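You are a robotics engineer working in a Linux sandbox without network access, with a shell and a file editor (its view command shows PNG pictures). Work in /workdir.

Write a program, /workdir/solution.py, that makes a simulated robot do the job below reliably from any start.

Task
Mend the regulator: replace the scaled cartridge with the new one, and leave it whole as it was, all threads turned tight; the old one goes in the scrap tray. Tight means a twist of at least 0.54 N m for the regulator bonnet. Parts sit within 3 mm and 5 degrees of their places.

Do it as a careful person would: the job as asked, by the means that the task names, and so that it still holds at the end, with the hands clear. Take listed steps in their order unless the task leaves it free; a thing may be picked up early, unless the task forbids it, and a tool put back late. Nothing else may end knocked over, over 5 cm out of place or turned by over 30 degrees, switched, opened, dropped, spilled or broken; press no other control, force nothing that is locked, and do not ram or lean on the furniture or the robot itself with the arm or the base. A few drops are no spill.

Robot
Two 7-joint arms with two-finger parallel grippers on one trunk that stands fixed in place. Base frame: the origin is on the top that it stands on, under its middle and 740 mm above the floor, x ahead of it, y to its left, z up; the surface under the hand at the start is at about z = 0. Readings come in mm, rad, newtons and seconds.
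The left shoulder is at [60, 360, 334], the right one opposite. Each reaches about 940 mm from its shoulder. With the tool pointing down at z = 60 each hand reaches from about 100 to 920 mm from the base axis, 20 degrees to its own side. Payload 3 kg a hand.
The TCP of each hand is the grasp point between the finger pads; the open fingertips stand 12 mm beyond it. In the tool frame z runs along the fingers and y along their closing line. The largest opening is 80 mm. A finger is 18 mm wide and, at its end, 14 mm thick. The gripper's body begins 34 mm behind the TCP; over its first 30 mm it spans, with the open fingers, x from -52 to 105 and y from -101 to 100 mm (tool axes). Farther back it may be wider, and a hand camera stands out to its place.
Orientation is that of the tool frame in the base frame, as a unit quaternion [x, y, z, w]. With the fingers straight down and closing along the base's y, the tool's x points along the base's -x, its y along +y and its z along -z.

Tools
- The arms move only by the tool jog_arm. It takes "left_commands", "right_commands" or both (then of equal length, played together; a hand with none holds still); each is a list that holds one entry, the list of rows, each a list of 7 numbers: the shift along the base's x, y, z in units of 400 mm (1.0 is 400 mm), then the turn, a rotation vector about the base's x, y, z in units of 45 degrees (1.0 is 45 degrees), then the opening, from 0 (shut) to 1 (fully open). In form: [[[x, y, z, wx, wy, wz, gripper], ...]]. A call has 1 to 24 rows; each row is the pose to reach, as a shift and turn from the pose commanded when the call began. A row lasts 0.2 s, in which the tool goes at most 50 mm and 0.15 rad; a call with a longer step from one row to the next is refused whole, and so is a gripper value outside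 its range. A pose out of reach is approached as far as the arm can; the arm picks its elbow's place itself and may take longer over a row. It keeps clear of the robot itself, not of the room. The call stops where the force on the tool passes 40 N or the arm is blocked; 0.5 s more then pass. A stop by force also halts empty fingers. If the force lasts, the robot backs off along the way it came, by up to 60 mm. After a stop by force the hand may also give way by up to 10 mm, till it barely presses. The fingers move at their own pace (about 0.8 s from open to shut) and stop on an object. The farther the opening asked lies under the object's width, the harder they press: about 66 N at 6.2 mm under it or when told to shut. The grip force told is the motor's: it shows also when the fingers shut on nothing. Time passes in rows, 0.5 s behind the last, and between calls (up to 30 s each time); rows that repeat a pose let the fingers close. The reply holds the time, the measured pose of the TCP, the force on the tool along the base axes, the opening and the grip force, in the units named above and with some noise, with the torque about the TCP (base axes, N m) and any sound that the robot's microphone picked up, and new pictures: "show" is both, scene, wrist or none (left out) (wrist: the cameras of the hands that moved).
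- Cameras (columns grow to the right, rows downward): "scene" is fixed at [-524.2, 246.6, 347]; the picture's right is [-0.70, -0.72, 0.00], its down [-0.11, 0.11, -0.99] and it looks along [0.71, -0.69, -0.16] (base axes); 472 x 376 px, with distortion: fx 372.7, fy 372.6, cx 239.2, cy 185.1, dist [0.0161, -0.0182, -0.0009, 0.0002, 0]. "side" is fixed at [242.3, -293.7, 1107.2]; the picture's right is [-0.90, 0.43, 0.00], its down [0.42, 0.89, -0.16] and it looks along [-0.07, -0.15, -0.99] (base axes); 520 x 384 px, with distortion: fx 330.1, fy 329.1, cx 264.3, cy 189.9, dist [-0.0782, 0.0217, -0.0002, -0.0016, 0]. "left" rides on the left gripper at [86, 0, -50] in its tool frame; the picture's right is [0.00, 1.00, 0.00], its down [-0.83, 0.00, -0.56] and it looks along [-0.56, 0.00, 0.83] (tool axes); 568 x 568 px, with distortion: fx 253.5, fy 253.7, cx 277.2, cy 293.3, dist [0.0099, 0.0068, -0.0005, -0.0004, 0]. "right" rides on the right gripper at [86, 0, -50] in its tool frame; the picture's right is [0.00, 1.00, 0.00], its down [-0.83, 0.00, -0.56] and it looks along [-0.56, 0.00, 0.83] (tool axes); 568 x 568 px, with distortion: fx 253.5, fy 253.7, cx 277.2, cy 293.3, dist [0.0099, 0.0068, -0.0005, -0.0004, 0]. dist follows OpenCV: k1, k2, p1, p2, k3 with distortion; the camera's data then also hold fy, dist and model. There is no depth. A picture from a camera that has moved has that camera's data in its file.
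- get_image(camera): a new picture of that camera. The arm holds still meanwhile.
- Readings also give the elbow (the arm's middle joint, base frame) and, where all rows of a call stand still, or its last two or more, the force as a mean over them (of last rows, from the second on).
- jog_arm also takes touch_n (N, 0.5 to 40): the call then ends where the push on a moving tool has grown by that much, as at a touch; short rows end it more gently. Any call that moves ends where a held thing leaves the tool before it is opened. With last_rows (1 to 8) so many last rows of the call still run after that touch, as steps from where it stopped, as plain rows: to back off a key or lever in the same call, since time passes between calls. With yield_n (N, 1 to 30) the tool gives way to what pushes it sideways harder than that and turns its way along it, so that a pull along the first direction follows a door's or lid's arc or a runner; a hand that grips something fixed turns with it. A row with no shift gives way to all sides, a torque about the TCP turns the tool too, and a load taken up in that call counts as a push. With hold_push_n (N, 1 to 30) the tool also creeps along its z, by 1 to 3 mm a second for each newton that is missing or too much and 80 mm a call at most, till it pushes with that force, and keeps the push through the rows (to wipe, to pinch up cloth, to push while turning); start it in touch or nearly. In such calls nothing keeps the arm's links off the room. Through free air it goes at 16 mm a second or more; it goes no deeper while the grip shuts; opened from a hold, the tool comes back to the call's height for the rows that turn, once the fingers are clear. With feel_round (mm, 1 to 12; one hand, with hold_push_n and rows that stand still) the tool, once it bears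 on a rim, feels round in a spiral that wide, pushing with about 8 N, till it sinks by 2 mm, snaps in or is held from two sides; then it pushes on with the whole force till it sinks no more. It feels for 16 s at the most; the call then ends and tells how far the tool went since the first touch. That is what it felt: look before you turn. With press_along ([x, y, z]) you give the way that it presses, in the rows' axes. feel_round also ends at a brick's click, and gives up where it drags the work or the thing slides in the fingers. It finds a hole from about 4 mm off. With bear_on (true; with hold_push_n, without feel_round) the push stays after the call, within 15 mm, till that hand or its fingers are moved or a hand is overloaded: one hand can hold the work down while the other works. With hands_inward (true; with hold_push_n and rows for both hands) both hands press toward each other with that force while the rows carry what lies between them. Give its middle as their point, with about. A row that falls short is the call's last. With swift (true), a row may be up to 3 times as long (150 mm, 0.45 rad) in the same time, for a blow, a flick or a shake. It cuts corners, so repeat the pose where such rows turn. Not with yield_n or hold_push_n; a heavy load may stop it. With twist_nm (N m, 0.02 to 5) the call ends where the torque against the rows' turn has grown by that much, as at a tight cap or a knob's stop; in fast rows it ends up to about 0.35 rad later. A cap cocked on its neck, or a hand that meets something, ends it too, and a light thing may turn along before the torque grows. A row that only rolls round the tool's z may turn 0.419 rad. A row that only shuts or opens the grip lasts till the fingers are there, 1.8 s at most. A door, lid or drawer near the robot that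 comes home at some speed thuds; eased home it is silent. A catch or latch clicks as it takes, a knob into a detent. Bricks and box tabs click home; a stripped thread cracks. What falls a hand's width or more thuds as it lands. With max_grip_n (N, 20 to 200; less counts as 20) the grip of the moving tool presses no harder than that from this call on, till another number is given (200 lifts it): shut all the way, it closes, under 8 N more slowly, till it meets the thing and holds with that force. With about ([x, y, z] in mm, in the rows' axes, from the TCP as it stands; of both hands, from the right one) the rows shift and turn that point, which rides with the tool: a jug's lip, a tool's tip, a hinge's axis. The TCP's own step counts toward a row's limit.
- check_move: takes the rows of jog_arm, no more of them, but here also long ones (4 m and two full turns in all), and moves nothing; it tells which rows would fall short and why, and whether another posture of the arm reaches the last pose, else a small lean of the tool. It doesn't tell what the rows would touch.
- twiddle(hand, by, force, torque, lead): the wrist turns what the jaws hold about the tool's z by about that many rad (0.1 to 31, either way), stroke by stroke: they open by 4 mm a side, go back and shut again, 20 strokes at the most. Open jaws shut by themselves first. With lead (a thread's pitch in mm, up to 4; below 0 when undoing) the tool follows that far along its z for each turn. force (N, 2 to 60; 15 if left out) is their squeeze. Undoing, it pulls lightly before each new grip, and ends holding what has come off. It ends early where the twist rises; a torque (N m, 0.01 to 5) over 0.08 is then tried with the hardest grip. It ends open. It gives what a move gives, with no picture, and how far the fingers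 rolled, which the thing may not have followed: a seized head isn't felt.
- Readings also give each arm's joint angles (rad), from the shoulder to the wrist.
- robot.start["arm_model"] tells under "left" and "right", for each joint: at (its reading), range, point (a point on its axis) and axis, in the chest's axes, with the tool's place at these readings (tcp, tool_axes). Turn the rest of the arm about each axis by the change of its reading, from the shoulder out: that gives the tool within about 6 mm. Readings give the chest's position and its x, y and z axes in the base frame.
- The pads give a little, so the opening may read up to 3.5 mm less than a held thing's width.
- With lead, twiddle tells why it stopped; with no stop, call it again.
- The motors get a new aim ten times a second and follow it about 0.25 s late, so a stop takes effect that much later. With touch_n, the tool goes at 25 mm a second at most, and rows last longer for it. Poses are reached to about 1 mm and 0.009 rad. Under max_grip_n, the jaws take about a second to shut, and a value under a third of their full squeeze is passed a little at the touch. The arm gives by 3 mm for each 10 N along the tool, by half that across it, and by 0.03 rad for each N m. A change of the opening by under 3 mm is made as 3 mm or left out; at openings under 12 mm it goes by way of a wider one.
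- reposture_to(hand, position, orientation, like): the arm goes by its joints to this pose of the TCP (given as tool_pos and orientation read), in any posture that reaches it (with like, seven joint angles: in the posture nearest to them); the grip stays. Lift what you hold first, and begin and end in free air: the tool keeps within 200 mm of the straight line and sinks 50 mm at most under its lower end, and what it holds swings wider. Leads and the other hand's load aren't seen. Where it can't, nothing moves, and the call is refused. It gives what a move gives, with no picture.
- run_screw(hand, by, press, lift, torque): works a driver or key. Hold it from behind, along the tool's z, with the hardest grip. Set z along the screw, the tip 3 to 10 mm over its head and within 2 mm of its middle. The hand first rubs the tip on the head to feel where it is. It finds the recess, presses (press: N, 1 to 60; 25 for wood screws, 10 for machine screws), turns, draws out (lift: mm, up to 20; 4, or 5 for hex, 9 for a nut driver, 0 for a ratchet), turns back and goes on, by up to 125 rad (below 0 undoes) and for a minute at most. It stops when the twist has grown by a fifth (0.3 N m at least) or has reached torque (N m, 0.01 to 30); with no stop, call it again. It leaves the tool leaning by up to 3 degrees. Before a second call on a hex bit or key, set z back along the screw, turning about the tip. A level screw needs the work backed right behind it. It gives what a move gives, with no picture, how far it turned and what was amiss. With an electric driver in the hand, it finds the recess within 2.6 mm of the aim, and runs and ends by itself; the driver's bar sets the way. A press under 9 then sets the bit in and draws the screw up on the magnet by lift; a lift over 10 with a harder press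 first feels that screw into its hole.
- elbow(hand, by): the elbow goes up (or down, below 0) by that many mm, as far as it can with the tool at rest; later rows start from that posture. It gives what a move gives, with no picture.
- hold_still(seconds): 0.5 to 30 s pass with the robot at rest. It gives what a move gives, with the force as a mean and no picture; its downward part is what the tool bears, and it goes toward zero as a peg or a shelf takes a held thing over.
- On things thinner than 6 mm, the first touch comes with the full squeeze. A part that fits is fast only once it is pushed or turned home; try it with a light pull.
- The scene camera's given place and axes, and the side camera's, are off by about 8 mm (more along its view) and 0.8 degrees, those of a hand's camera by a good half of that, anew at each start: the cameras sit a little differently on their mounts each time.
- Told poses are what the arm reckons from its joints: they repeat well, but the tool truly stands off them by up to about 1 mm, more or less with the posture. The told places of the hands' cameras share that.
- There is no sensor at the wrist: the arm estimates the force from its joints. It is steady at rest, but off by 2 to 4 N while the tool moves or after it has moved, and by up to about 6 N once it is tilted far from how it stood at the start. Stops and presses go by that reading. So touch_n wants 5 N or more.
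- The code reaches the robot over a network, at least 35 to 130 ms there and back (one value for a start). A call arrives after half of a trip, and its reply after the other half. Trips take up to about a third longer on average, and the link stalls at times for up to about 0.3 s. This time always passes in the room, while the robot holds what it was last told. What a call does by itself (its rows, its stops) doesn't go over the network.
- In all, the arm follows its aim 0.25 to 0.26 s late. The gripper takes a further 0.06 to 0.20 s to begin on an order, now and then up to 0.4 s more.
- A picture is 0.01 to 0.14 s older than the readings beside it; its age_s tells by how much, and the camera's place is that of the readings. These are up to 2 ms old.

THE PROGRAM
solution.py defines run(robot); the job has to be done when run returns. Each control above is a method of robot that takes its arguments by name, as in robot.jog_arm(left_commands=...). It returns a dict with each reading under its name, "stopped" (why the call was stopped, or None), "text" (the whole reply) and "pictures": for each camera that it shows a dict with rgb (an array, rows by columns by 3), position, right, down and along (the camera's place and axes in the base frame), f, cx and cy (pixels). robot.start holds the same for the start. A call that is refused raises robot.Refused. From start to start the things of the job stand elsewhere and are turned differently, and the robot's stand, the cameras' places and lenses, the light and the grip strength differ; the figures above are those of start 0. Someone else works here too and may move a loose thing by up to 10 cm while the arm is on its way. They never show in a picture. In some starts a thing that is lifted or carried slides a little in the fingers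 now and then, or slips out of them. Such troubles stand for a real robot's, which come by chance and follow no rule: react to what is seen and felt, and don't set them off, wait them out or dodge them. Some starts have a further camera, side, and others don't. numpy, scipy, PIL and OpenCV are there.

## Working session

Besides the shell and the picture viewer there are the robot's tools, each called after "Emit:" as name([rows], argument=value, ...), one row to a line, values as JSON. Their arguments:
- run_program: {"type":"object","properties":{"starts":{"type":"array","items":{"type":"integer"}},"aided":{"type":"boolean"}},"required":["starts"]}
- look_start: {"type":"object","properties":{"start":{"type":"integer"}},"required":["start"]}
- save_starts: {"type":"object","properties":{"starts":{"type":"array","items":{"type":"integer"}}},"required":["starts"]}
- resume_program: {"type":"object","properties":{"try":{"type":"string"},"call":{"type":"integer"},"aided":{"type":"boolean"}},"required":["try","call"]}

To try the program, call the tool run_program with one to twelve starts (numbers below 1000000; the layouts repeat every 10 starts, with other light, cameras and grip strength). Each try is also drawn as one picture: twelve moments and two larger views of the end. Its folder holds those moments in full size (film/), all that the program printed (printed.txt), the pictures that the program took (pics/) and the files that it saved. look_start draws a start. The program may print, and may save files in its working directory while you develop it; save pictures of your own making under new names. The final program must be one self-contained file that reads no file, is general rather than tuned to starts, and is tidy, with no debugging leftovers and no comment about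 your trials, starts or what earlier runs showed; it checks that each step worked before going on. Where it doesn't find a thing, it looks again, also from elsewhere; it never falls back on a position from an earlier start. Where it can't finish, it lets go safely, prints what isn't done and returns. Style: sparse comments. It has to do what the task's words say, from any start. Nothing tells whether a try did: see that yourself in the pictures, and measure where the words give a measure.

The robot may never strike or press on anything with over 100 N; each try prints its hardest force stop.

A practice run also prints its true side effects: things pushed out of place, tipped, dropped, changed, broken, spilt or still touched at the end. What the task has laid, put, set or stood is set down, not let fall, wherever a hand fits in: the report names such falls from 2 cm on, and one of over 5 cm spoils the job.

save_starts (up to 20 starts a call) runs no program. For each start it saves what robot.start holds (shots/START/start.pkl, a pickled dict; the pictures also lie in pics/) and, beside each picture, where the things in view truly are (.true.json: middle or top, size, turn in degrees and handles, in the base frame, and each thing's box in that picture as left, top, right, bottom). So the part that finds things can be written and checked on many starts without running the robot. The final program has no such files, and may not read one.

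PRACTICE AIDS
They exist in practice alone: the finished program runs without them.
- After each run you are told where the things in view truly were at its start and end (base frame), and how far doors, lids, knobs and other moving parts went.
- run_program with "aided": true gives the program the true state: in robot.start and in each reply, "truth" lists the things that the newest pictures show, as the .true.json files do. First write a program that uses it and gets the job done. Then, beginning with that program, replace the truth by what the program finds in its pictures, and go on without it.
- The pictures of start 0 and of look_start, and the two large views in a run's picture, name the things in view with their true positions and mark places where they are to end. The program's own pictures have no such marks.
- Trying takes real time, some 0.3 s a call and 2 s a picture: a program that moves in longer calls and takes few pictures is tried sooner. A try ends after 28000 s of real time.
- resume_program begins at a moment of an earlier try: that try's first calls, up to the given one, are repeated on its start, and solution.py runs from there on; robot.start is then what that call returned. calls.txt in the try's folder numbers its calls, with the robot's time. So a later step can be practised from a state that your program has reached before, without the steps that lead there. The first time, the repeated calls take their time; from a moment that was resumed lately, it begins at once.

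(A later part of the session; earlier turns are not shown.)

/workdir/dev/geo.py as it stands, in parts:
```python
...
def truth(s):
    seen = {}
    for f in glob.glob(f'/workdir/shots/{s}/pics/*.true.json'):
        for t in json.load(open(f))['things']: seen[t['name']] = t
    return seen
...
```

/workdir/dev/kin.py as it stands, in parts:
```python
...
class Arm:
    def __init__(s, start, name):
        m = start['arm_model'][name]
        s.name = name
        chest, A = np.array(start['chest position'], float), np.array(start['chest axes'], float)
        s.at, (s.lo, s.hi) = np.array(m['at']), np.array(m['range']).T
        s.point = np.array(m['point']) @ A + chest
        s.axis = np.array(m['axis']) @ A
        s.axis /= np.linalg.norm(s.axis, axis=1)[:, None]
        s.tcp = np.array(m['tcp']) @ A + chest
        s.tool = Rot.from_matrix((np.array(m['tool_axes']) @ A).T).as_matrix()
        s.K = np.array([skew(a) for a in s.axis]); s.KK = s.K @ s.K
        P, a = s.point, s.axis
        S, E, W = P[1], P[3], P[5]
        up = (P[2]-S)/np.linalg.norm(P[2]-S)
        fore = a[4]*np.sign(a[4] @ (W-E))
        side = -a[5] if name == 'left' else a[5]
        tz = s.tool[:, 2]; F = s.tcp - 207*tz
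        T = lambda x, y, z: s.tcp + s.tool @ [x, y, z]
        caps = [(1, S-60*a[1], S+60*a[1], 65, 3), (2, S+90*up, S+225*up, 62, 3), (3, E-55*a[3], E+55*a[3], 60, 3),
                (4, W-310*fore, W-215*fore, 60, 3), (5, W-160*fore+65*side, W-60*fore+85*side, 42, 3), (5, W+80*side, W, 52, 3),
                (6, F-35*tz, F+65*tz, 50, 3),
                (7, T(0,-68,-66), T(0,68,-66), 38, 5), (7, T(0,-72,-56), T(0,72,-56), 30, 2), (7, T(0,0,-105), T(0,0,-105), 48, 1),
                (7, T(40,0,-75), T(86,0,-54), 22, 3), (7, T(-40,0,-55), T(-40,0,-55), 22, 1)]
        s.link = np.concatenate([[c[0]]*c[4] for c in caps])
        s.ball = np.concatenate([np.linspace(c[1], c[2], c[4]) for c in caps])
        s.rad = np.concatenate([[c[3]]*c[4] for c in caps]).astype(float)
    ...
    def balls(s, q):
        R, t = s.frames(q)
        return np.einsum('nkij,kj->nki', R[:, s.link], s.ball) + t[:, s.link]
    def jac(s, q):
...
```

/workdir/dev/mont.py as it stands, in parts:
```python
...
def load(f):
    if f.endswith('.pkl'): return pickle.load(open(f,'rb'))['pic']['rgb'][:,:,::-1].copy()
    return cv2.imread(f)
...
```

View /workdir/view/m1.png

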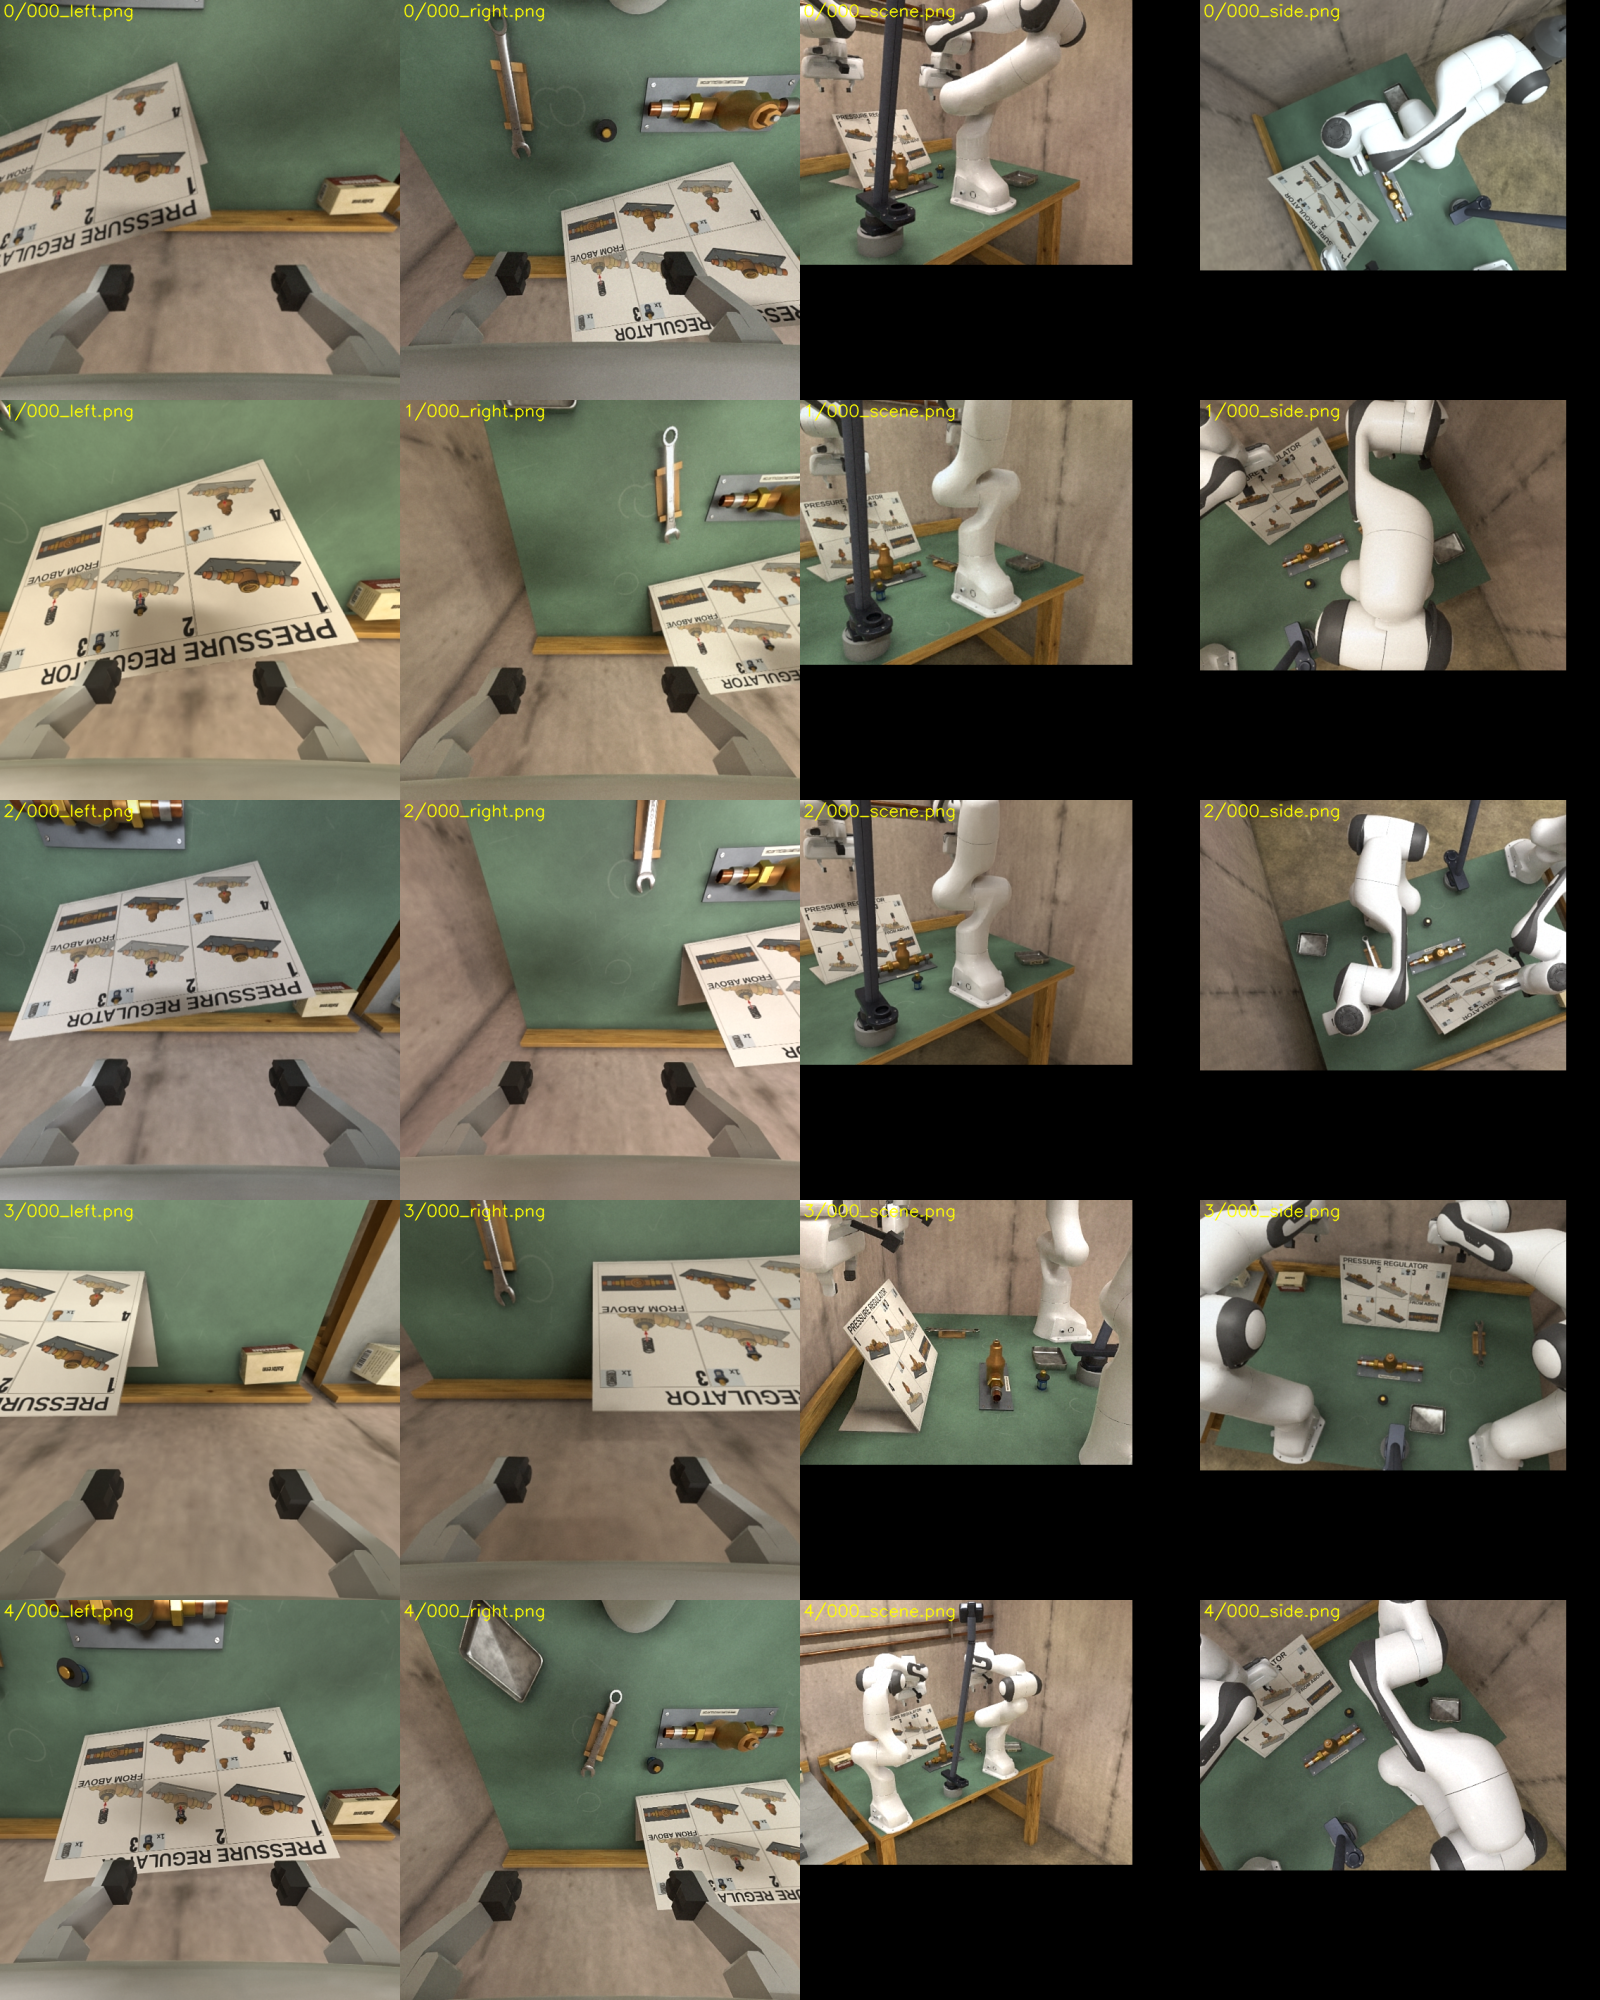

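View /workdir/view/m2.png

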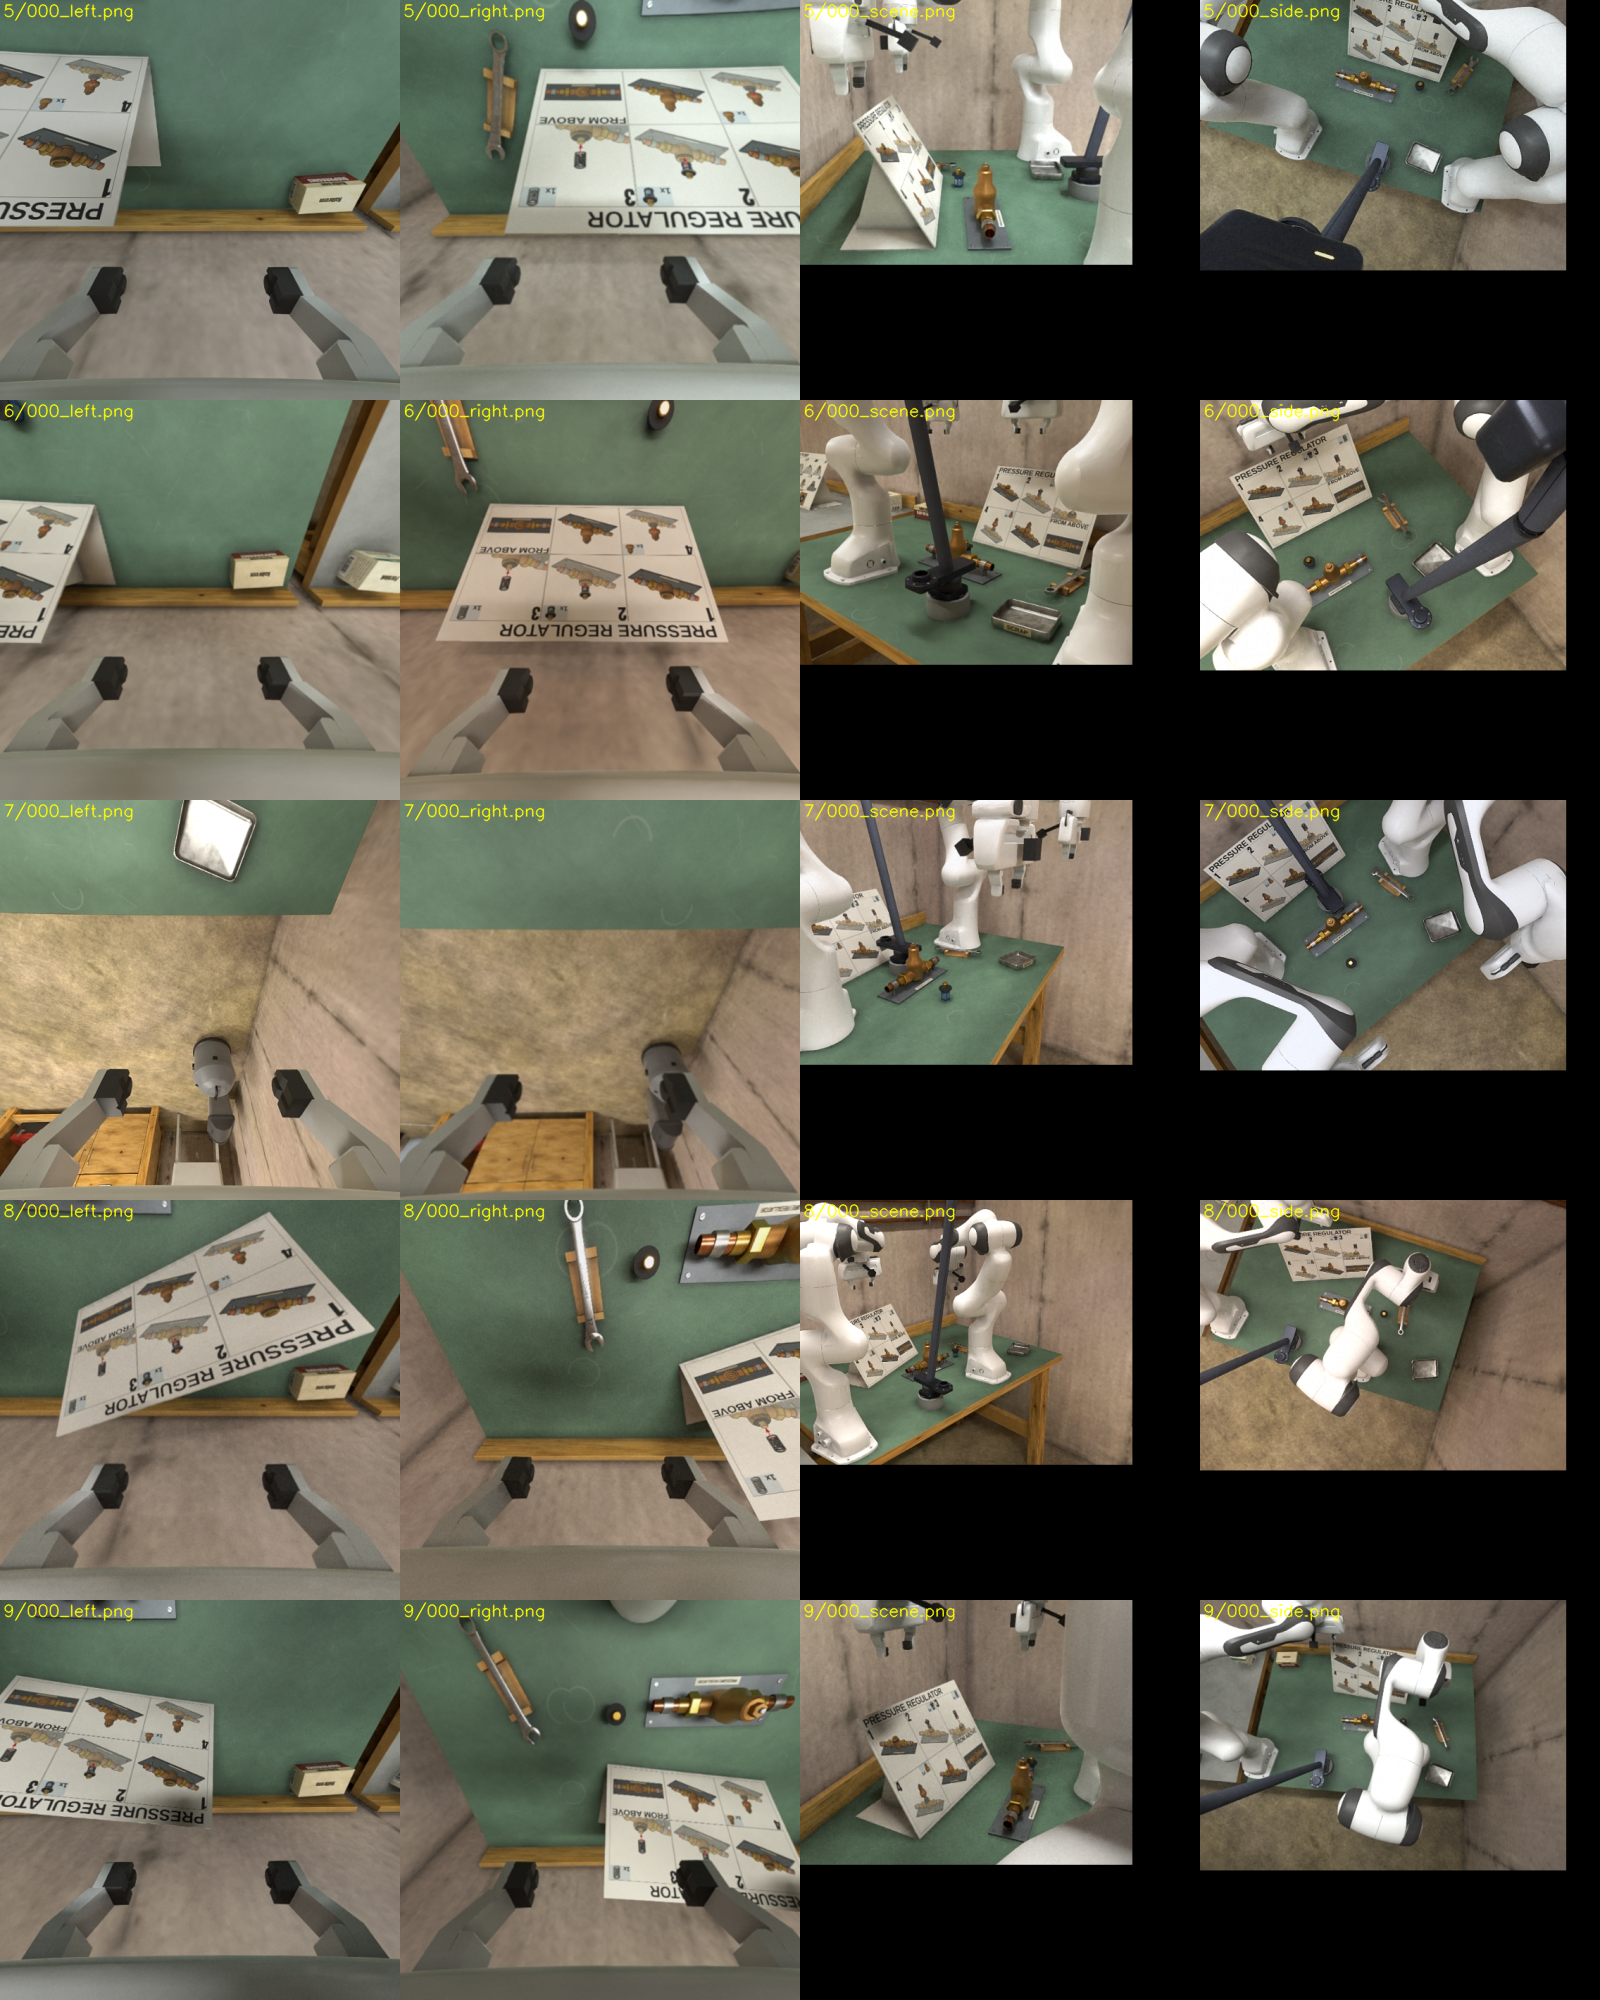

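```bash
mkdir -p /workdir/src && cd /workdir && cat > src/a_head.py <<'E'
"""Replaces the cartridge of a pressure regulator. Lengths are in mm, angles in rad."""
from collections import namedtuple

import cv2
import numpy as np
from scipy.optimize import least_squares, minimize
from scipy.spatial.transform import Rotation

UP = np.array([0.0, 0.0, 1.0])
TURN = 2 * np.pi
HOVER = 215.0
LEAD = 2.0
TIGHT = 0.85


class Trouble(Exception):
    """A step did not work."""


def spin(yaw):
    return Rotation.from_rotvec(np.multiply.outer(yaw, UP)).as_matrix()


def down(yaw):
    return spin(yaw) @ np.diag([-1.0, 1.0, -1.0])


def wrap(angle):
    return (angle + np.pi) % TURN - np.pi


def at(xy, z):
    return np.array([xy[0], xy[1], z], float)


def norm(v):
    return np.sqrt(np.einsum('...i,...i', v, v))


def unit(v):
    return v / np.maximum(norm(v), 1e-9)[..., None]


def placed(points, pose):
    """Points of a thing's own frame in the base frame; pose is x, y, yaw."""
    return np.asarray(points, float) @ spin(pose[2]).T + at(pose, 0)

E
cat > src/b_plan.py <<'E'

# Kinematics, obstacles and planning

class Arm:
    """An arm's kinematics, with balls that cover its links and its hand."""

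    def __init__(self, start, name):
        model = start['arm_model'][name]
        chest, axes = np.array(start['chest position']), np.array(start['chest axes'])
        self.zero = np.array(model['at'])
        self.low, self.high = np.array(model['range']).T
        self.point = np.array(model['point']) @ axes + chest
        self.axis = unit(np.array(model['axis']) @ axes)
        self.tcp = np.array(model['tcp']) @ axes + chest
        self.tool = Rotation.from_matrix((np.array(model['tool_axes']) @ axes).T).as_matrix()
        self.cross = np.cross(np.eye(3), self.axis[:, None])
        self.shoulder, elbow, wrist = self.point[[1, 3, 5]]
        upper = unit(self.point[2] - self.shoulder)
        fore = self.axis[4] * np.sign(self.axis[4] @ (wrist - elbow))
        side = self.axis[5] * (-1 if name == 'left' else 1)
        rods = [(1, self.shoulder - 60 * self.axis[1], self.shoulder + 60 * self.axis[1], 65, 3),
                (1, self.shoulder - 165 * UP, self.shoulder - 100 * UP, 68, 2),
                (2, self.shoulder + 90 * upper, self.shoulder + 225 * upper, 62, 3),
                (3, elbow - 55 * self.axis[3], elbow + 55 * self.axis[3], 60, 3),
                (4, wrist - 310 * fore, wrist - 215 * fore, 60, 3),
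                (5, wrist - 160 * fore + 65 * side, wrist - 60 * fore + 85 * side, 42, 3),
                (5, wrist + 80 * side, wrist, 52, 3)]
        hand = [(6, (0, 0, -242), (0, 0, -142), 50, 3), (7, (0, 0, -110), (0, 0, -110), 48, 1),
                (7, (0, -68, -80), (0, 68, -80), 33, 5),
                (7, (-11, -82, -54), (-11, 82, -54), 20, 7), (7, (11, -82, -54), (11, 82, -54), 20, 7),
                (7, (48, 0, -72), (86, 0, -56), 22, 3), (7, (-33, 0, -56), (-33, 0, -56), 21, 1),
                (7, (0, -38, -22), (0, 38, -22), 15, 2), (7, (0, -32, 0), (0, 32, 0), 13, 2),
                (7, (0, 0, 0), (0, 0, 32), 27, 2)]
        rods += [(link, self.tcp + self.tool @ a, self.tcp + self.tool @ b, r, n) for link, a, b, r, n in hand]
        self.link = np.concatenate([[link] * n for link, _, _, _, n in rods])
        self.ball = np.concatenate([np.linspace(a, b, n) for _, a, b, _, n in rods])
        self.radius = np.concatenate([[float(r)] * n for _, _, _, r, n in rods])
        self.load = np.arange(len(self.link)) >= len(self.link) - 2
        self.pairs = np.nonzero((self.link[:, None] <= 2) & (self.link >= 5) | (self.link[:, None] == 3) & (self.link >= 6))

    def frames(self, q):
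        turn = np.atleast_2d(q) - self.zero
        sin, cos = np.sin(turn)[..., None, None], np.cos(turn)[..., None, None]
        step = np.eye(3) + sin * self.cross + (1 - cos) * (self.cross @ self.cross)
        rot, shift = np.tile(np.eye(3), (len(turn), 8, 1, 1)), np.zeros((len(turn), 8, 3))
        for j in range(7):
            rot[:, j + 1] = rot[:, j] @ step[:, j]
            shift[:, j + 1] = shift[:, j] + (rot[:, j] - rot[:, j + 1]) @ self.point[j]
        return rot, shift

    def pose(self, q):
        rot, shift = self.frames(q)
        return rot[0, 7] @ self.tcp + shift[0, 7], rot[0, 7] @ self.tool

    def balls(self, q):
        rot, shift = self.frames(q)
        return np.einsum('nkij,kj->nki', rot[:, self.link], self.ball) + shift[:, self.link]

    def solve(self, q, position, orientation, rounds=5):
        """Least joint motion from the postures q to a pose; also gives what is left to go."""
        q = np.array(np.atleast_2d(q), float)
        for _ in range(rounds):
            rot, shift = self.frames(q)
            tcp = rot[:, 7] @ self.tcp + shift[:, 7]
            axis = np.einsum('nkij,kj->nki', rot[:, :7], self.axis)
            point = np.einsum('nkij,kj->nki', rot[:, :7], self.point) + shift[:, :7]
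            moves = np.concatenate([np.cross(axis, tcp[:, None] - point) / 300, axis], 2)
            turn = Rotation.from_matrix(orientation @ (rot[:, 7] @ self.tool).transpose(0, 2, 1)).as_rotvec()
            error = np.concatenate([(position - tcp) / 300, turn], 1)
            step = (moves @ np.linalg.solve(moves.transpose(0, 2, 1) @ moves + 1e-4 * np.eye(6), error[..., None]))[..., 0]
            q = np.clip(q + step / np.maximum(1, 2 * abs(step).max(1))[:, None], self.low, self.high)
        return q, 300 * norm(error)


def box(pose, low, high):
    middle, half = np.add(low, high) / 2, np.subtract(high, low) / 2
    rot = spin(pose[2])

    def distance(p):
        out = abs((p - at(pose, 0)) @ rot - middle) - half
        return norm(np.maximum(out, 0)) + np.minimum(out.max(-1), 0)
    return distance


def pillar(xy, radius, top):
    def distance(p):
        side, above = norm(p[..., :2] - xy[:2]) - radius, p[..., 2] - top
        return np.hypot(np.maximum(side, 0), np.maximum(above, 0)) + np.minimum(np.maximum(side, above), 0)
    return distance


def rod(a, b, radius):
    a, along = np.array(a, float), np.subtract(b, a)

    def distance(p):
        share = np.clip((p - a) @ along / (along @ along), 0, 1)
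        return norm(p - a - share[..., None] * along) - radius
    return distance


def union(*shapes):
    return lambda p: np.min([shape(p) for shape in shapes], 0)


def leaflet_shape(pose):
    body, face = box(pose, (-100, -214, 0), (100, 214, 268)), spin(pose[2]) @ [-0.892, 0, 0.451]
    return lambda p: np.maximum(body(p), (p - at(pose, 0)) @ face - 90)


def regulator_shape(pose, top):
    return union(box(pose, (-25, -138, 0), (25, 138, 68)), pillar(pose, 29, top))


def walls_shape(pose):
    """The walls behind and beside the bench, with their pipes; pose is the regulator's."""
    return union(box(pose, (450, -3000, 0), (3000, 3000, 3000)), box(pose, (390, -3000, 580), (3000, 3000, 900)),
                 box(pose, (-3000, -3000, 0), (3000, -770, 3000)))


def stand_shape(arms):
    origin = np.zeros(3)
    feet = [box(at(arm.shoulder, 0), low, high) for arm in arms
            for low, high in (((-155, -95, 0), (75, 95, 25)), ((-150, -70, 0), (65, 70, 140)))]
    return union(pillar(origin, 56, 85), box(origin, (-112, -37, 60), (57, 37, 114)), rod((0, 0, 100), (-180, 0, 1000), 24),
                 box(origin, (-300, -130, 900), (-40, 130, 1200)), *feet)


Station = namedtuple('Station', 'q xy yaw sweep room')


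class Planner:
    """Finds postures and joint paths for one arm that keep clear of the room and the other arm."""

    def __init__(self, arm, shapes, other, loaded=False):
        self.arm, self.shapes = arm, shapes
        self.used = ~arm.load | loaded
        self.others = other[0].balls(other[1])[0][~other[0].load], other[0].radius[~other[0].load]
        self.random = np.random.default_rng(int(1e4 * abs(other[1]).sum()) + len(shapes))

    def room(self, q, touch=None):
        """Clearance of the postures q. At work the hand may be low, and near the things named in touch."""
        arm = self.arm
        balls = arm.balls(q)
        hand = arm.link == 7
        gap = np.where(hand & (touch is not None), np.inf, balls[..., 2] - 75)
        for name, shape in self.shapes.items():
            gap = np.minimum(gap, np.where(hand & (name in (touch or ())), np.inf, shape(balls)))
        centres, radii = self.others
        squares = (balls ** 2).sum(-1)[..., None] + (centres ** 2).sum(-1) - 2 * balls @ centres.T
        gap = np.minimum(gap, (np.sqrt(abs(squares)) - radii).min(-1) - 10)
        gap = (gap - arm.radius - np.where(arm.link < 6, 12, 0))[:, self.used & (arm.link > 1)].min(1)
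        a, b = arm.pairs
        own = (norm(balls[:, a] - balls[:, b]) - arm.radius[a] - arm.radius[b])[:, self.used[b]].min(1)
        limits = np.minimum(q - arm.low, arm.high - q).reshape(-1, 7).min(1)
        return np.minimum.reduce([gap, own, 250 * limits])

    def follow(self, q, poses, touch):
        """Clearance along straight moves through the poses, and the postures at their end."""
        room = self.room(q, touch)
        for position, orientation in poses:
            ahead, miss = self.arm.solve(q, position, orientation, 4)
            jump = abs(ahead - q).max(1)
            room = np.minimum.reduce([room, self.room(ahead, touch), 200 - 200 * miss, 200 * (0.9 - jump)])
            q = ahead
        return room, q

    def seeds(self, position, count):
        arm = self.arm
        q = self.random.normal([0, 0, 0, 2.2, 0, 1.2, -0.8], [0.9, 0.7, 0.9, 0.5, 0.9, 0.5, 1.5], (count, 7))
        aim = position - arm.shoulder
        q[:, 0] += np.arctan2(aim[1], aim[0]) * np.sign(arm.axis[0, 2])
        return np.clip(q, arm.low + 0.1, arm.high - 0.1)

    def best(self, near, position, orientation, judge, enough):
        """Evolves postures and yaws for a position; gives the best one's yaw, and what judge said of it."""
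        arm, random = self.arm, self.random
        q = np.vstack([self.seeds(position, 260), near + random.normal(0, 0.2, (60, 7))])
        yaw = random.uniform(-np.pi, np.pi, len(q))
        pool = []
        for spread, rounds in ((0.3, 25), (0.2, 9), (0.12, 7), (0.06, 6), (0, 6)):
            q, miss = arm.solve(q, position, orientation(yaw), rounds)
            q, yaw = q[miss < 0.5], yaw[miss < 0.5]
            if len(q):
                room, end = judge(q, yaw)
                merit = np.minimum(room, enough) + 0.05 * np.minimum(room, 90) - 2.5 * norm((end - near) * [1, 1, 1, 1, 1, 1, 0.4])
                pool = sorted(pool + list(zip(merit, q, yaw, room, end)), key=lambda entry: -entry[0])[:24]
            if not pool:
                return 0.0, -np.inf, near
            parents = [pool[i % len(pool)] for i in range(96)]
            q = np.array([entry[1] for entry in parents]) + random.normal(0, spread, (96, 7))
            yaw = np.array([entry[2] for entry in parents]) + random.normal(0, spread, 96)
        return pool[0][2:]

    def station(self, near, xy, z, touch=(), sweep=0.0):
        """A posture over xy from which the hand can go straight down to z and turn by half of sweep either way."""
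        def judge(q, yaw):
            room, top = self.follow(q, [(at(xy, h), down(yaw)) for h in np.linspace(z, HOVER, 5)[1:]], touch)
            for way in (-0.5, 0.5) if sweep else ():
                turns = way * np.linspace(0, sweep, int(sweep / 0.7) + 2)[1:]
                room = np.minimum(room, self.follow(q, [(at(xy, z), down(yaw + t)) for t in turns], touch)[0])
            return np.minimum(room, self.room(top)), top
        yaw, room, q = self.best(near, at(xy, z), down, judge, 35)
        return Station(q, np.array(xy[:2], float), yaw, sweep, room)

    def free(self, a, b, margin):
        return self.room(np.linspace(a, b, int(abs(b - a).max() / 0.04) + 2)).min() >= margin

    def path(self, start, goal):
        """Joint waypoints from start to goal, found by two trees that grow toward each other."""
        ends = self.room(np.array([start, goal])).min()
        for margin, tries in ((min(25, ends - 1), 300), (min(10, ends - 4), 1200)):
            if self.free(start, goal, margin):
                return [goal]
            trees = [[[start]], [[goal]]]
            for n in range(tries):
                grown, other = trees[n % 2], trees[1 - n % 2]
                aim = start + self.random.uniform() * (goal - start) + self.random.normal(0, 0.3 + n / 600, 7)
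                branch = self.grow(grown, np.clip(aim, self.arm.low, self.arm.high), margin)
                if branch:
                    meeting = self.grow(other, branch[-1], margin)
                    if meeting and np.allclose(meeting[-1], branch[-1]):
                        way = branch + meeting[-2::-1]
                        return self.shorten(way[::-1] if n % 2 else way, margin)
        raise Trouble('no clear path for the arm')

    def grow(self, tree, aim, margin):
        branch = tree[np.argmin(norm(np.array([branch[-1] for branch in tree]) - aim))]
        line = np.linspace(branch[-1], aim, int(abs(aim - branch[-1]).max() / 0.04) + 2)
        reach = np.cumprod(self.room(line) >= margin).sum()
        if reach < min(4, len(line)):
            return None
        tree.append(branch + [line[reach - 1 if reach == len(line) else reach - 2]])
        return tree[-1]

    def shorten(self, way, margin):
        dense = np.vstack([np.linspace(a, b, 4, endpoint=False) for a, b in zip(way, way[1:])] + [way[-1]])
        short, i = [], 0
        while i < len(dense) - 1:
            i = next((j for j in range(len(dense) - 1, i + 1, -1) if self.free(dense[i], dense[j], margin)), i + 1)
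            short.append(dense[i])
        return short

E
cat > dev/t_plan.py <<'E'
import sys, pickle, time, numpy as np
exec(open('/workdir/src/a_head.py').read()+open('/workdir/src/b_plan.py').read())
sys.path.insert(0,'/workdir/dev')
from geo import truth
np.set_printoptions(precision=2, suppress=True, linewidth=200)
for s in map(int, sys.argv[1:]):
    st = pickle.load(open(f'/workdir/shots/{s}/start.pkl','rb')); T = {**truth(s+10), **truth(s)}
    arms = {h: Arm(st,h) for h in ('left','right')}
    b = T['regulator bonnet']['centre']; L = T['leaflet']; tr = T['scrap tray']; c = T['new cartridge']['centre']
    reg = np.array([b[0], b[1], 0 if L['centre'][0]>b[0] else np.pi])
    leaf = np.array([*L['centre'][:2], np.radians(L['yaw']+90)])
    tray = np.array([*tr['top'][:2], np.radians(tr['yaw'])])
    shapes = dict(stand=stand_shape(arms.values()), walls=walls_shape(reg), regulator=regulator_shape(reg,147), leaflet=leaflet_shape(leaf), tray=box(tray,(-66,-51,0),(66,51,26)), new=pillar(np.array(c),20,56))
    print('start', s, 'reg', reg, 'leaf', leaf, 'tray', tray, 'new', c)
    for h,o in (('right','left'),('left','right')):
        qo = np.array([-0.6,-0.5,0,2.2,0,1.4,-0.6])
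        q0 = np.array(st[h+'_joint angles'])
        P = Planner(arms[h], shapes, (arms[o], qo))
        print(' ', h, 'start room', P.room(q0))
        res = {}
        for name, xy, z, touch, sw in (('reg2.6',reg,120,['regulator'],2.6),('reg1.7',reg,120,['regulator'],1.7),('reg1',reg,120,['regulator'],1.0),('reg0',reg,91,['regulator'],0),('tray',tray,56,['tray'],0),('new',c,53,['new'],0)):
            if name in('tray','new'): shapes['regulator']=regulator_shape(reg,78)
            t=time.time(); S = P.station(q0, xy, z, touch, sw); t1=time.time()
            n=None
            if S.room>5:
                try: n=len(P.path(q0,S.q))
                except Trouble: n='FAIL'
            print('    %-7s room %6.1f yaw %5.0f'%(name,S.room,np.degrees(wrap(S.yaw))), S.q, '%.1fs'%(t1-t), 'path', n, '%.1fs'%(time.time()-t1))
        shapes['regulator']=regulator_shape(reg,147)
E
python3 dev/t_plan.py 0 3 5 7
```

```text
start 0 reg [ 251. -200.    0.] leaf [ 517.   -283.      0.33] tray [  32.   -604.     -1.52] new [287.0, -401.0, 28.0]
  right start room [38.47]
    reg2.6  room -13356.1 yaw   -26 [-1.45  0.31  2.3   2.63  2.81 -0.58 -1.57] 0.8s path None 0.0s
    reg1.7  room -13360.1 yaw   -31 [-0.3  -0.31  0.84  2.63 -2.81 -0.58 -2.34] 0.8s path None 0.0s
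    reg1    room -13348.7 yaw    -2 [ 2.85  0.31 -2.3   2.63 -2.81 -0.58 -2.84] 0.6s path None 0.0s
    reg0    room -13746.7 yaw   173 [ 2.81  0.32 -2.28  2.63 -2.79 -0.58  0.37] 0.5s path None 0.0s
    tray    room -4549.8 yaw   -12 [-0.69 -1.67 -1.17  3.01 -1.19  1.72 -0.6 ] 0.4s path None 0.0s
    new     room -14110.7 yaw   144 [ 2.02  0.37 -2.37  2.69 -2.77 -0.58 -0.03] 0.4s path None 0.0s
  left start room [76.1]
    reg2.6  room   55.1 yaw  -106 [ 0.38  0.42  0.92  2.02 -0.43  0.9  -0.32] 1.3s path 1 0.0s
    reg1.7  room   55.1 yaw  -106 [ 0.38  0.42  0.92  2.02 -0.43  0.9  -0.32] 1.0s path 1 0.0s
    reg1    room   47.8 yaw   -10 [ 0.43  0.4   0.86  2.02 -0.39  0.89  1.33] 0.8s path 1 0.0s
    reg0    room   36.0 yaw   -23 [ 0.38  0.42  0.91  2.02 -0.43  0.9   1.13] 0.4s path 1 0.0s
    tray    room   -inf yaw     0 [ 0.08  0.22  0.79  1.8  -0.17  1.2   0.92] 0.0s path None 0.0s
    new     room  -23.8 yaw   -40 [ 0.87  1.42  1.52  0.68 -1.43  1.66  0.86] 0.4s path None 0.0s
start 3 reg [301.  50.   0.] leaf [583.  70.   0.] tray [ 116.   -109.      1.55] new [165.0, 62.0, 28.0]
  right start room [37.95]
    reg2.6  room   55.1 yaw    35 [ 0.63 -0.04  0.41  2.45  0.03  0.73  0.41] 1.1s path 1 0.0s
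    reg1.7  room   55.1 yaw    34 [ 0.64 -0.04  0.4   2.45  0.03  0.73  0.42] 1.0s path 1 0.0s
    reg1    room   55.1 yaw    36 [ 0.64 -0.04  0.4   2.45  0.03  0.73  0.39] 0.8s path 1 0.0s
    reg0    room   36.0 yaw    35 [ 0.64 -0.04  0.4   2.45  0.03  0.73  0.41] 0.6s path 1 0.0s
    tray    room  -90.2 yaw    63 [ 0.28 -1.73  1.21  2.98  1.24  1.79 -0.67] 0.3s path None 0.0s
    new     room   32.9 yaw   146 [-0.64  0.39  1.94  2.56 -0.52  0.8  -0.84] 0.4s path 1 0.0s
  left start room [51.8]
    reg2.6  room   55.1 yaw   -46 [ 0.51 -0.3   0.42  2.71  0.19  0.72 -0.03] 1.0s path 1 0.0s
    reg1.7  room   55.1 yaw   -45 [ 0.51 -0.3   0.43  2.71  0.19  0.72 -0.02] 0.9s path 1 0.0s
    reg1    room   55.1 yaw   -46 [ 0.51 -0.3   0.42  2.71  0.18  0.72 -0.03] 0.8s path 1 0.0s
    reg0    room   36.0 yaw   -46 [ 0.51 -0.3   0.42  2.71  0.18  0.72 -0.03] 0.4s path 1 0.0s
    tray    room   41.6 yaw   148 [-0.18  0.58  1.65  2.41 -0.75  0.93 -1.71] 0.4s path 2 0.0s
    new     room   15.7 yaw   -45 [ 0.67 -0.65  0.66  2.91  0.52  0.84  0.07] 0.4s path 1 0.0s
start 5 reg [301. 150.   0.] leaf [506.  62.   0.] tray [  73.   -172.     -1.68] new [358.0, -70.0, 28.0]
  right start room [69.67]
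    reg2.6  room   55.1 yaw    36 [ 0.8   0.2   0.33  2.14 -0.09  0.81  0.56] 1.0s path 1 0.0s
    reg1.7  room   55.1 yaw    34 [ 0.8   0.2   0.34  2.14 -0.09  0.81  0.6 ] 0.9s path 1 0.0s
    reg1    room   55.1 yaw    35 [ 0.8   0.2   0.33  2.14 -0.09  0.81  0.59] 0.8s path 1 0.0s
    reg0    room   36.0 yaw    35 [ 0.8   0.2   0.34  2.14 -0.09  0.81  0.58] 0.4s path 1 0.0s
    tray    room -16392.3 yaw  -138 [-0.8   0.51  2.52  2.82  2.74 -0.58  1.34] 0.3s path None 0.0s
    new     room   39.6 yaw   -17 [ 0.63 -0.21  0.15  2.64  0.05  0.71  1.03] 0.5s path 1 0.0s
  left start room [77.79]
    reg2.6  room   30.4 yaw    -3 [-0.21 -0.9   1.04  2.86  0.89  1.07  0.01] 1.3s path 1 0.0s
    reg1.7  room   35.0 yaw    -0 [-0.22 -0.93  1.06  2.86  0.9   1.08  0.05] 1.2s path 1 0.0s
    reg1    room   36.3 yaw    -0 [-0.22 -0.92  1.05  2.86  0.9   1.08  0.05] 0.9s path 1 0.0s
    reg0    room   35.5 yaw    44 [-0.19 -0.88  1.02  2.86  0.87  1.05  0.86] 0.5s path 1 0.0s
    tray    room   15.1 yaw  -106 [ 0.27  0.42  1.32  2.23 -0.54  0.88  0.07] 0.5s path 2 0.0s
    new     room   39.6 yaw   -17 [ 0.55  0.09  0.42  2.29 -0.05  0.77  0.71] 0.5s path 2 0.0sTraceback (most recent call last):
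  File "/workdir/dev/t_plan.py", line 9, in <module>
    b = T['regulator bonnet']['centre']; L = T['leaflet']; tr = T['scrap tray']; c = T['new cartridge']['centre']
                                             ~^^^^^^^^^^^
KeyError: 'leaflet'
```

```bash
cd /workdir && python3 - <<'E'
import re
p='src/a_head.py'; s=open(p).read()
s=s.replace('''def down(yaw):
    return spin(yaw) @ np.diag([-1.0, 1.0, -1.0])
''','''def down(yaw, lean=0.0):
    """Fingers down; a positive lean lifts the camera's side of the hand."""
    return spin(yaw) @ Rotation.from_rotvec([0, lean + np.pi, 0]).as_matrix()
''')
open(p,'w').write(s)
p='src/b_plan.py'; s=open(p).read()
s=s.replace("namedtuple('Station', 'q xy yaw sweep room')","namedtuple('Station', 'q xy yaw lean sweep room')")
s=s.replace("def station(self, near, xy, z, touch=(), sweep=0.0):","def station(self, near, xy, z, touch=(), lean=0.0, sweep=0.0):")
s=s.replace("[(at(xy, h), down(yaw)) for h","[(at(xy, h), down(yaw, lean)) for h")
s=s.replace("self.best(near, at(xy, z), down, judge, 35)","self.best(near, at(xy, z), lambda yaw: down(yaw, lean), judge, 35)")
s=s.replace("yaw, sweep, room)","yaw, lean, sweep, room)")
open(p,'w').write(s)
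E
cat > dev/lay.py <<'E'
import numpy as np
LAY={0:((251,-200),(287,-401),(32,-604,-87),(517,-283,-71)),1:((301,-150),(194,-94),(115,-646,-89),(561,-161,-75)),2:((301,-200),(148,-189),(74,-704,-114),(495,-120,-80)),
3:((301,50),(165,62),(116,-109,89),(583,70,-90)),4:((301,-150),(382,-282),(169,-615,-129),(557,-92,-82)),5:((301,150),(358,-70),(73,-172,-96),(506,62,-90)),6:((201,150),(293,193),(64,-172,-81),(518,69,-91)),
7:((99,-50),(246,-85),(346,278,72),(-170,-50,90)),8:((251,-200),(270,-399),(68,-679,-69),(460,-60,-69)),9:((251,-200),(266,-399),(-7,-605,-108),(502,-213,-97))}
def lay(s):
    r,c,t,l=LAY[s%10]
    return np.array([*r,0 if l[0]>r[0] else np.pi]), np.array(c,float), np.array([*t[:2],np.radians(t[2])]), np.array([*l[:2],np.radians(l[2]+90)])
E
cat > dev/t_plan.py <<'E'
import sys, pickle, time, numpy as np
exec(open('/workdir/src/a_head.py').read()+open('/workdir/src/b_plan.py').read())
sys.path.insert(0,'/workdir/dev')
from lay import lay
np.set_printoptions(precision=2, suppress=True, linewidth=200)
for s in map(int, sys.argv[1:]):
    st = pickle.load(open(f'/workdir/shots/{s}/start.pkl','rb'))
    arms = {h: Arm(st,h) for h in ('left','right')}
    reg,c,tray,leaf=lay(s)
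    shapes = dict(stand=stand_shape(arms.values()), walls=walls_shape(reg), regulator=regulator_shape(reg,147), leaflet=leaflet_shape(leaf), tray=box(tray,(-66,-51,0),(66,51,26)), new=pillar(np.array(c),20,56))
    print('start', s)
    for h,o in (('right','left'),('left','right')):
        qo = np.array([-0.6,-0.5,0,2.2,0,1.4,-0.6])
        q0 = np.array(st[h+'_joint angles'])
        P = Planner(arms[h], shapes, (arms[o], qo))
        f=lambda S: '%4.0f'%S.room if S.room>-99 else '   -'
        print(' ', h.ljust(5), 'sweep', *[f(P.station(q0, reg,120,['regulator'],0,sw)) for sw in (2.6,1.7,1.0)], end='')
        shapes['regulator']=regulator_shape(reg,78)
        for name, xy, z, touch in (('reg',reg,91,['regulator']),('tray',tray,56,['tray']),('new',c,53,['new'])):
            print(' |', name, *[f(P.station(q0, xy, z, touch, l)) for l in (-0.35,0,0.2,0.35,0.5)], end='')
        print()
        shapes['regulator']=regulator_shape(reg,147)
E
(python3 dev/t_plan.py 0 1 2 3 4 > /tmp/p1 &) ; python3 dev/t_plan.py 5 6 7 8 9 > /tmp/p2; sleep 5; cat /tmp/p1 /tmp/p2
```

```text
start 0
  right sweep    -    -    - | reg   35    -   18   36   45 | tray   39    -   24   39   53 | new   25    -    5   33   36
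  left  sweep   55   55   48 | reg   81   67   61   66   71 | tray    -    -    -    -    - | new   16  -24    9   17   11
start 1
  right sweep   30   35   39 | reg   72   37   48   72   84 | tray   51   26   51   51   56 | new   21   18   31   34   35
  left  sweep   55   55   55 | reg   90   81   90   90   91 | tray    -    -    -    -    - | new   35   43   37   35   53
start 2
  right sweep   16   18   19 | reg   40   19   39   50   77 | tray   64   35   67   64   56 | new    7    -    -    7   16
  left  sweep   55   55   55 | reg   69   82   81   87   80 | tray    -    -    -    -    - | new   35    8   11   16   20
start 3
  right sweep   55   55   55 | reg   98   91   90   90   91 | tray   23  -90    6   26   34 | new   24   40   38   36   38
  left  sweep   55   55   55 | reg   98   71   91   92   91 | tray   42   42   36   43   49 | new   24   16   41   42   35
start 4
  right sweep   30   35   39 | reg   73   39   48   74   90 | tray   50   15   35   41   56 | new   32   26   36   45   46
  left  sweep   55   55   55 | reg   91   99   90   90   91 | tray    -    -    -    -    - | new   32   29   36   45   35
start 5
  right sweep   55   55   55 | reg   90   92   91   89   80 | tray    3    -    -    3   13 | new   26   39   30   35   30
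  left  sweep   30   35   36 | reg   63   35   48   74   80 | tray   41   15   17   21   24 | new   25   40   30   35   30
start 6
  right sweep   55   55   55 | reg   59   55   62   65   54 | tray    4    -    -    4   14 | new   40   33   35   36   50
  left  sweep    -    -    - | reg   35    -   20   35   48 | tray   38   17   18   23   22 | new   37   16   35   45   51
start 7
  right sweep   -1   15   20 | reg   27   19   23   26   33 | tray   64   65   70   64   56 | new   61   35   57   61   53
  left  sweep   -1   14   25 | reg   32   19   22   27   33 | tray   55   23   35   57   56 | new   61   70   58   61   53
start 8
  right sweep    -    -    - | reg   34    -   19   35   45 | tray   64   43   48   64   56 | new    1    -  -44   20   35
  left  sweep   54   55   54 | reg   90   54   56   57   64 | tray    -    -    -    -    - | new   14  -36   -8   14    7
start 9
  right sweep    -    -    - | reg   35    -   18   35   45 | tray   44    -   25   48   56 | new    2    -    -   18   33
  left  sweep   54   55   53 | reg   90   67   57   57   64 | tray    -    -    -    -    - | new   14  -39   -8   13    7
```

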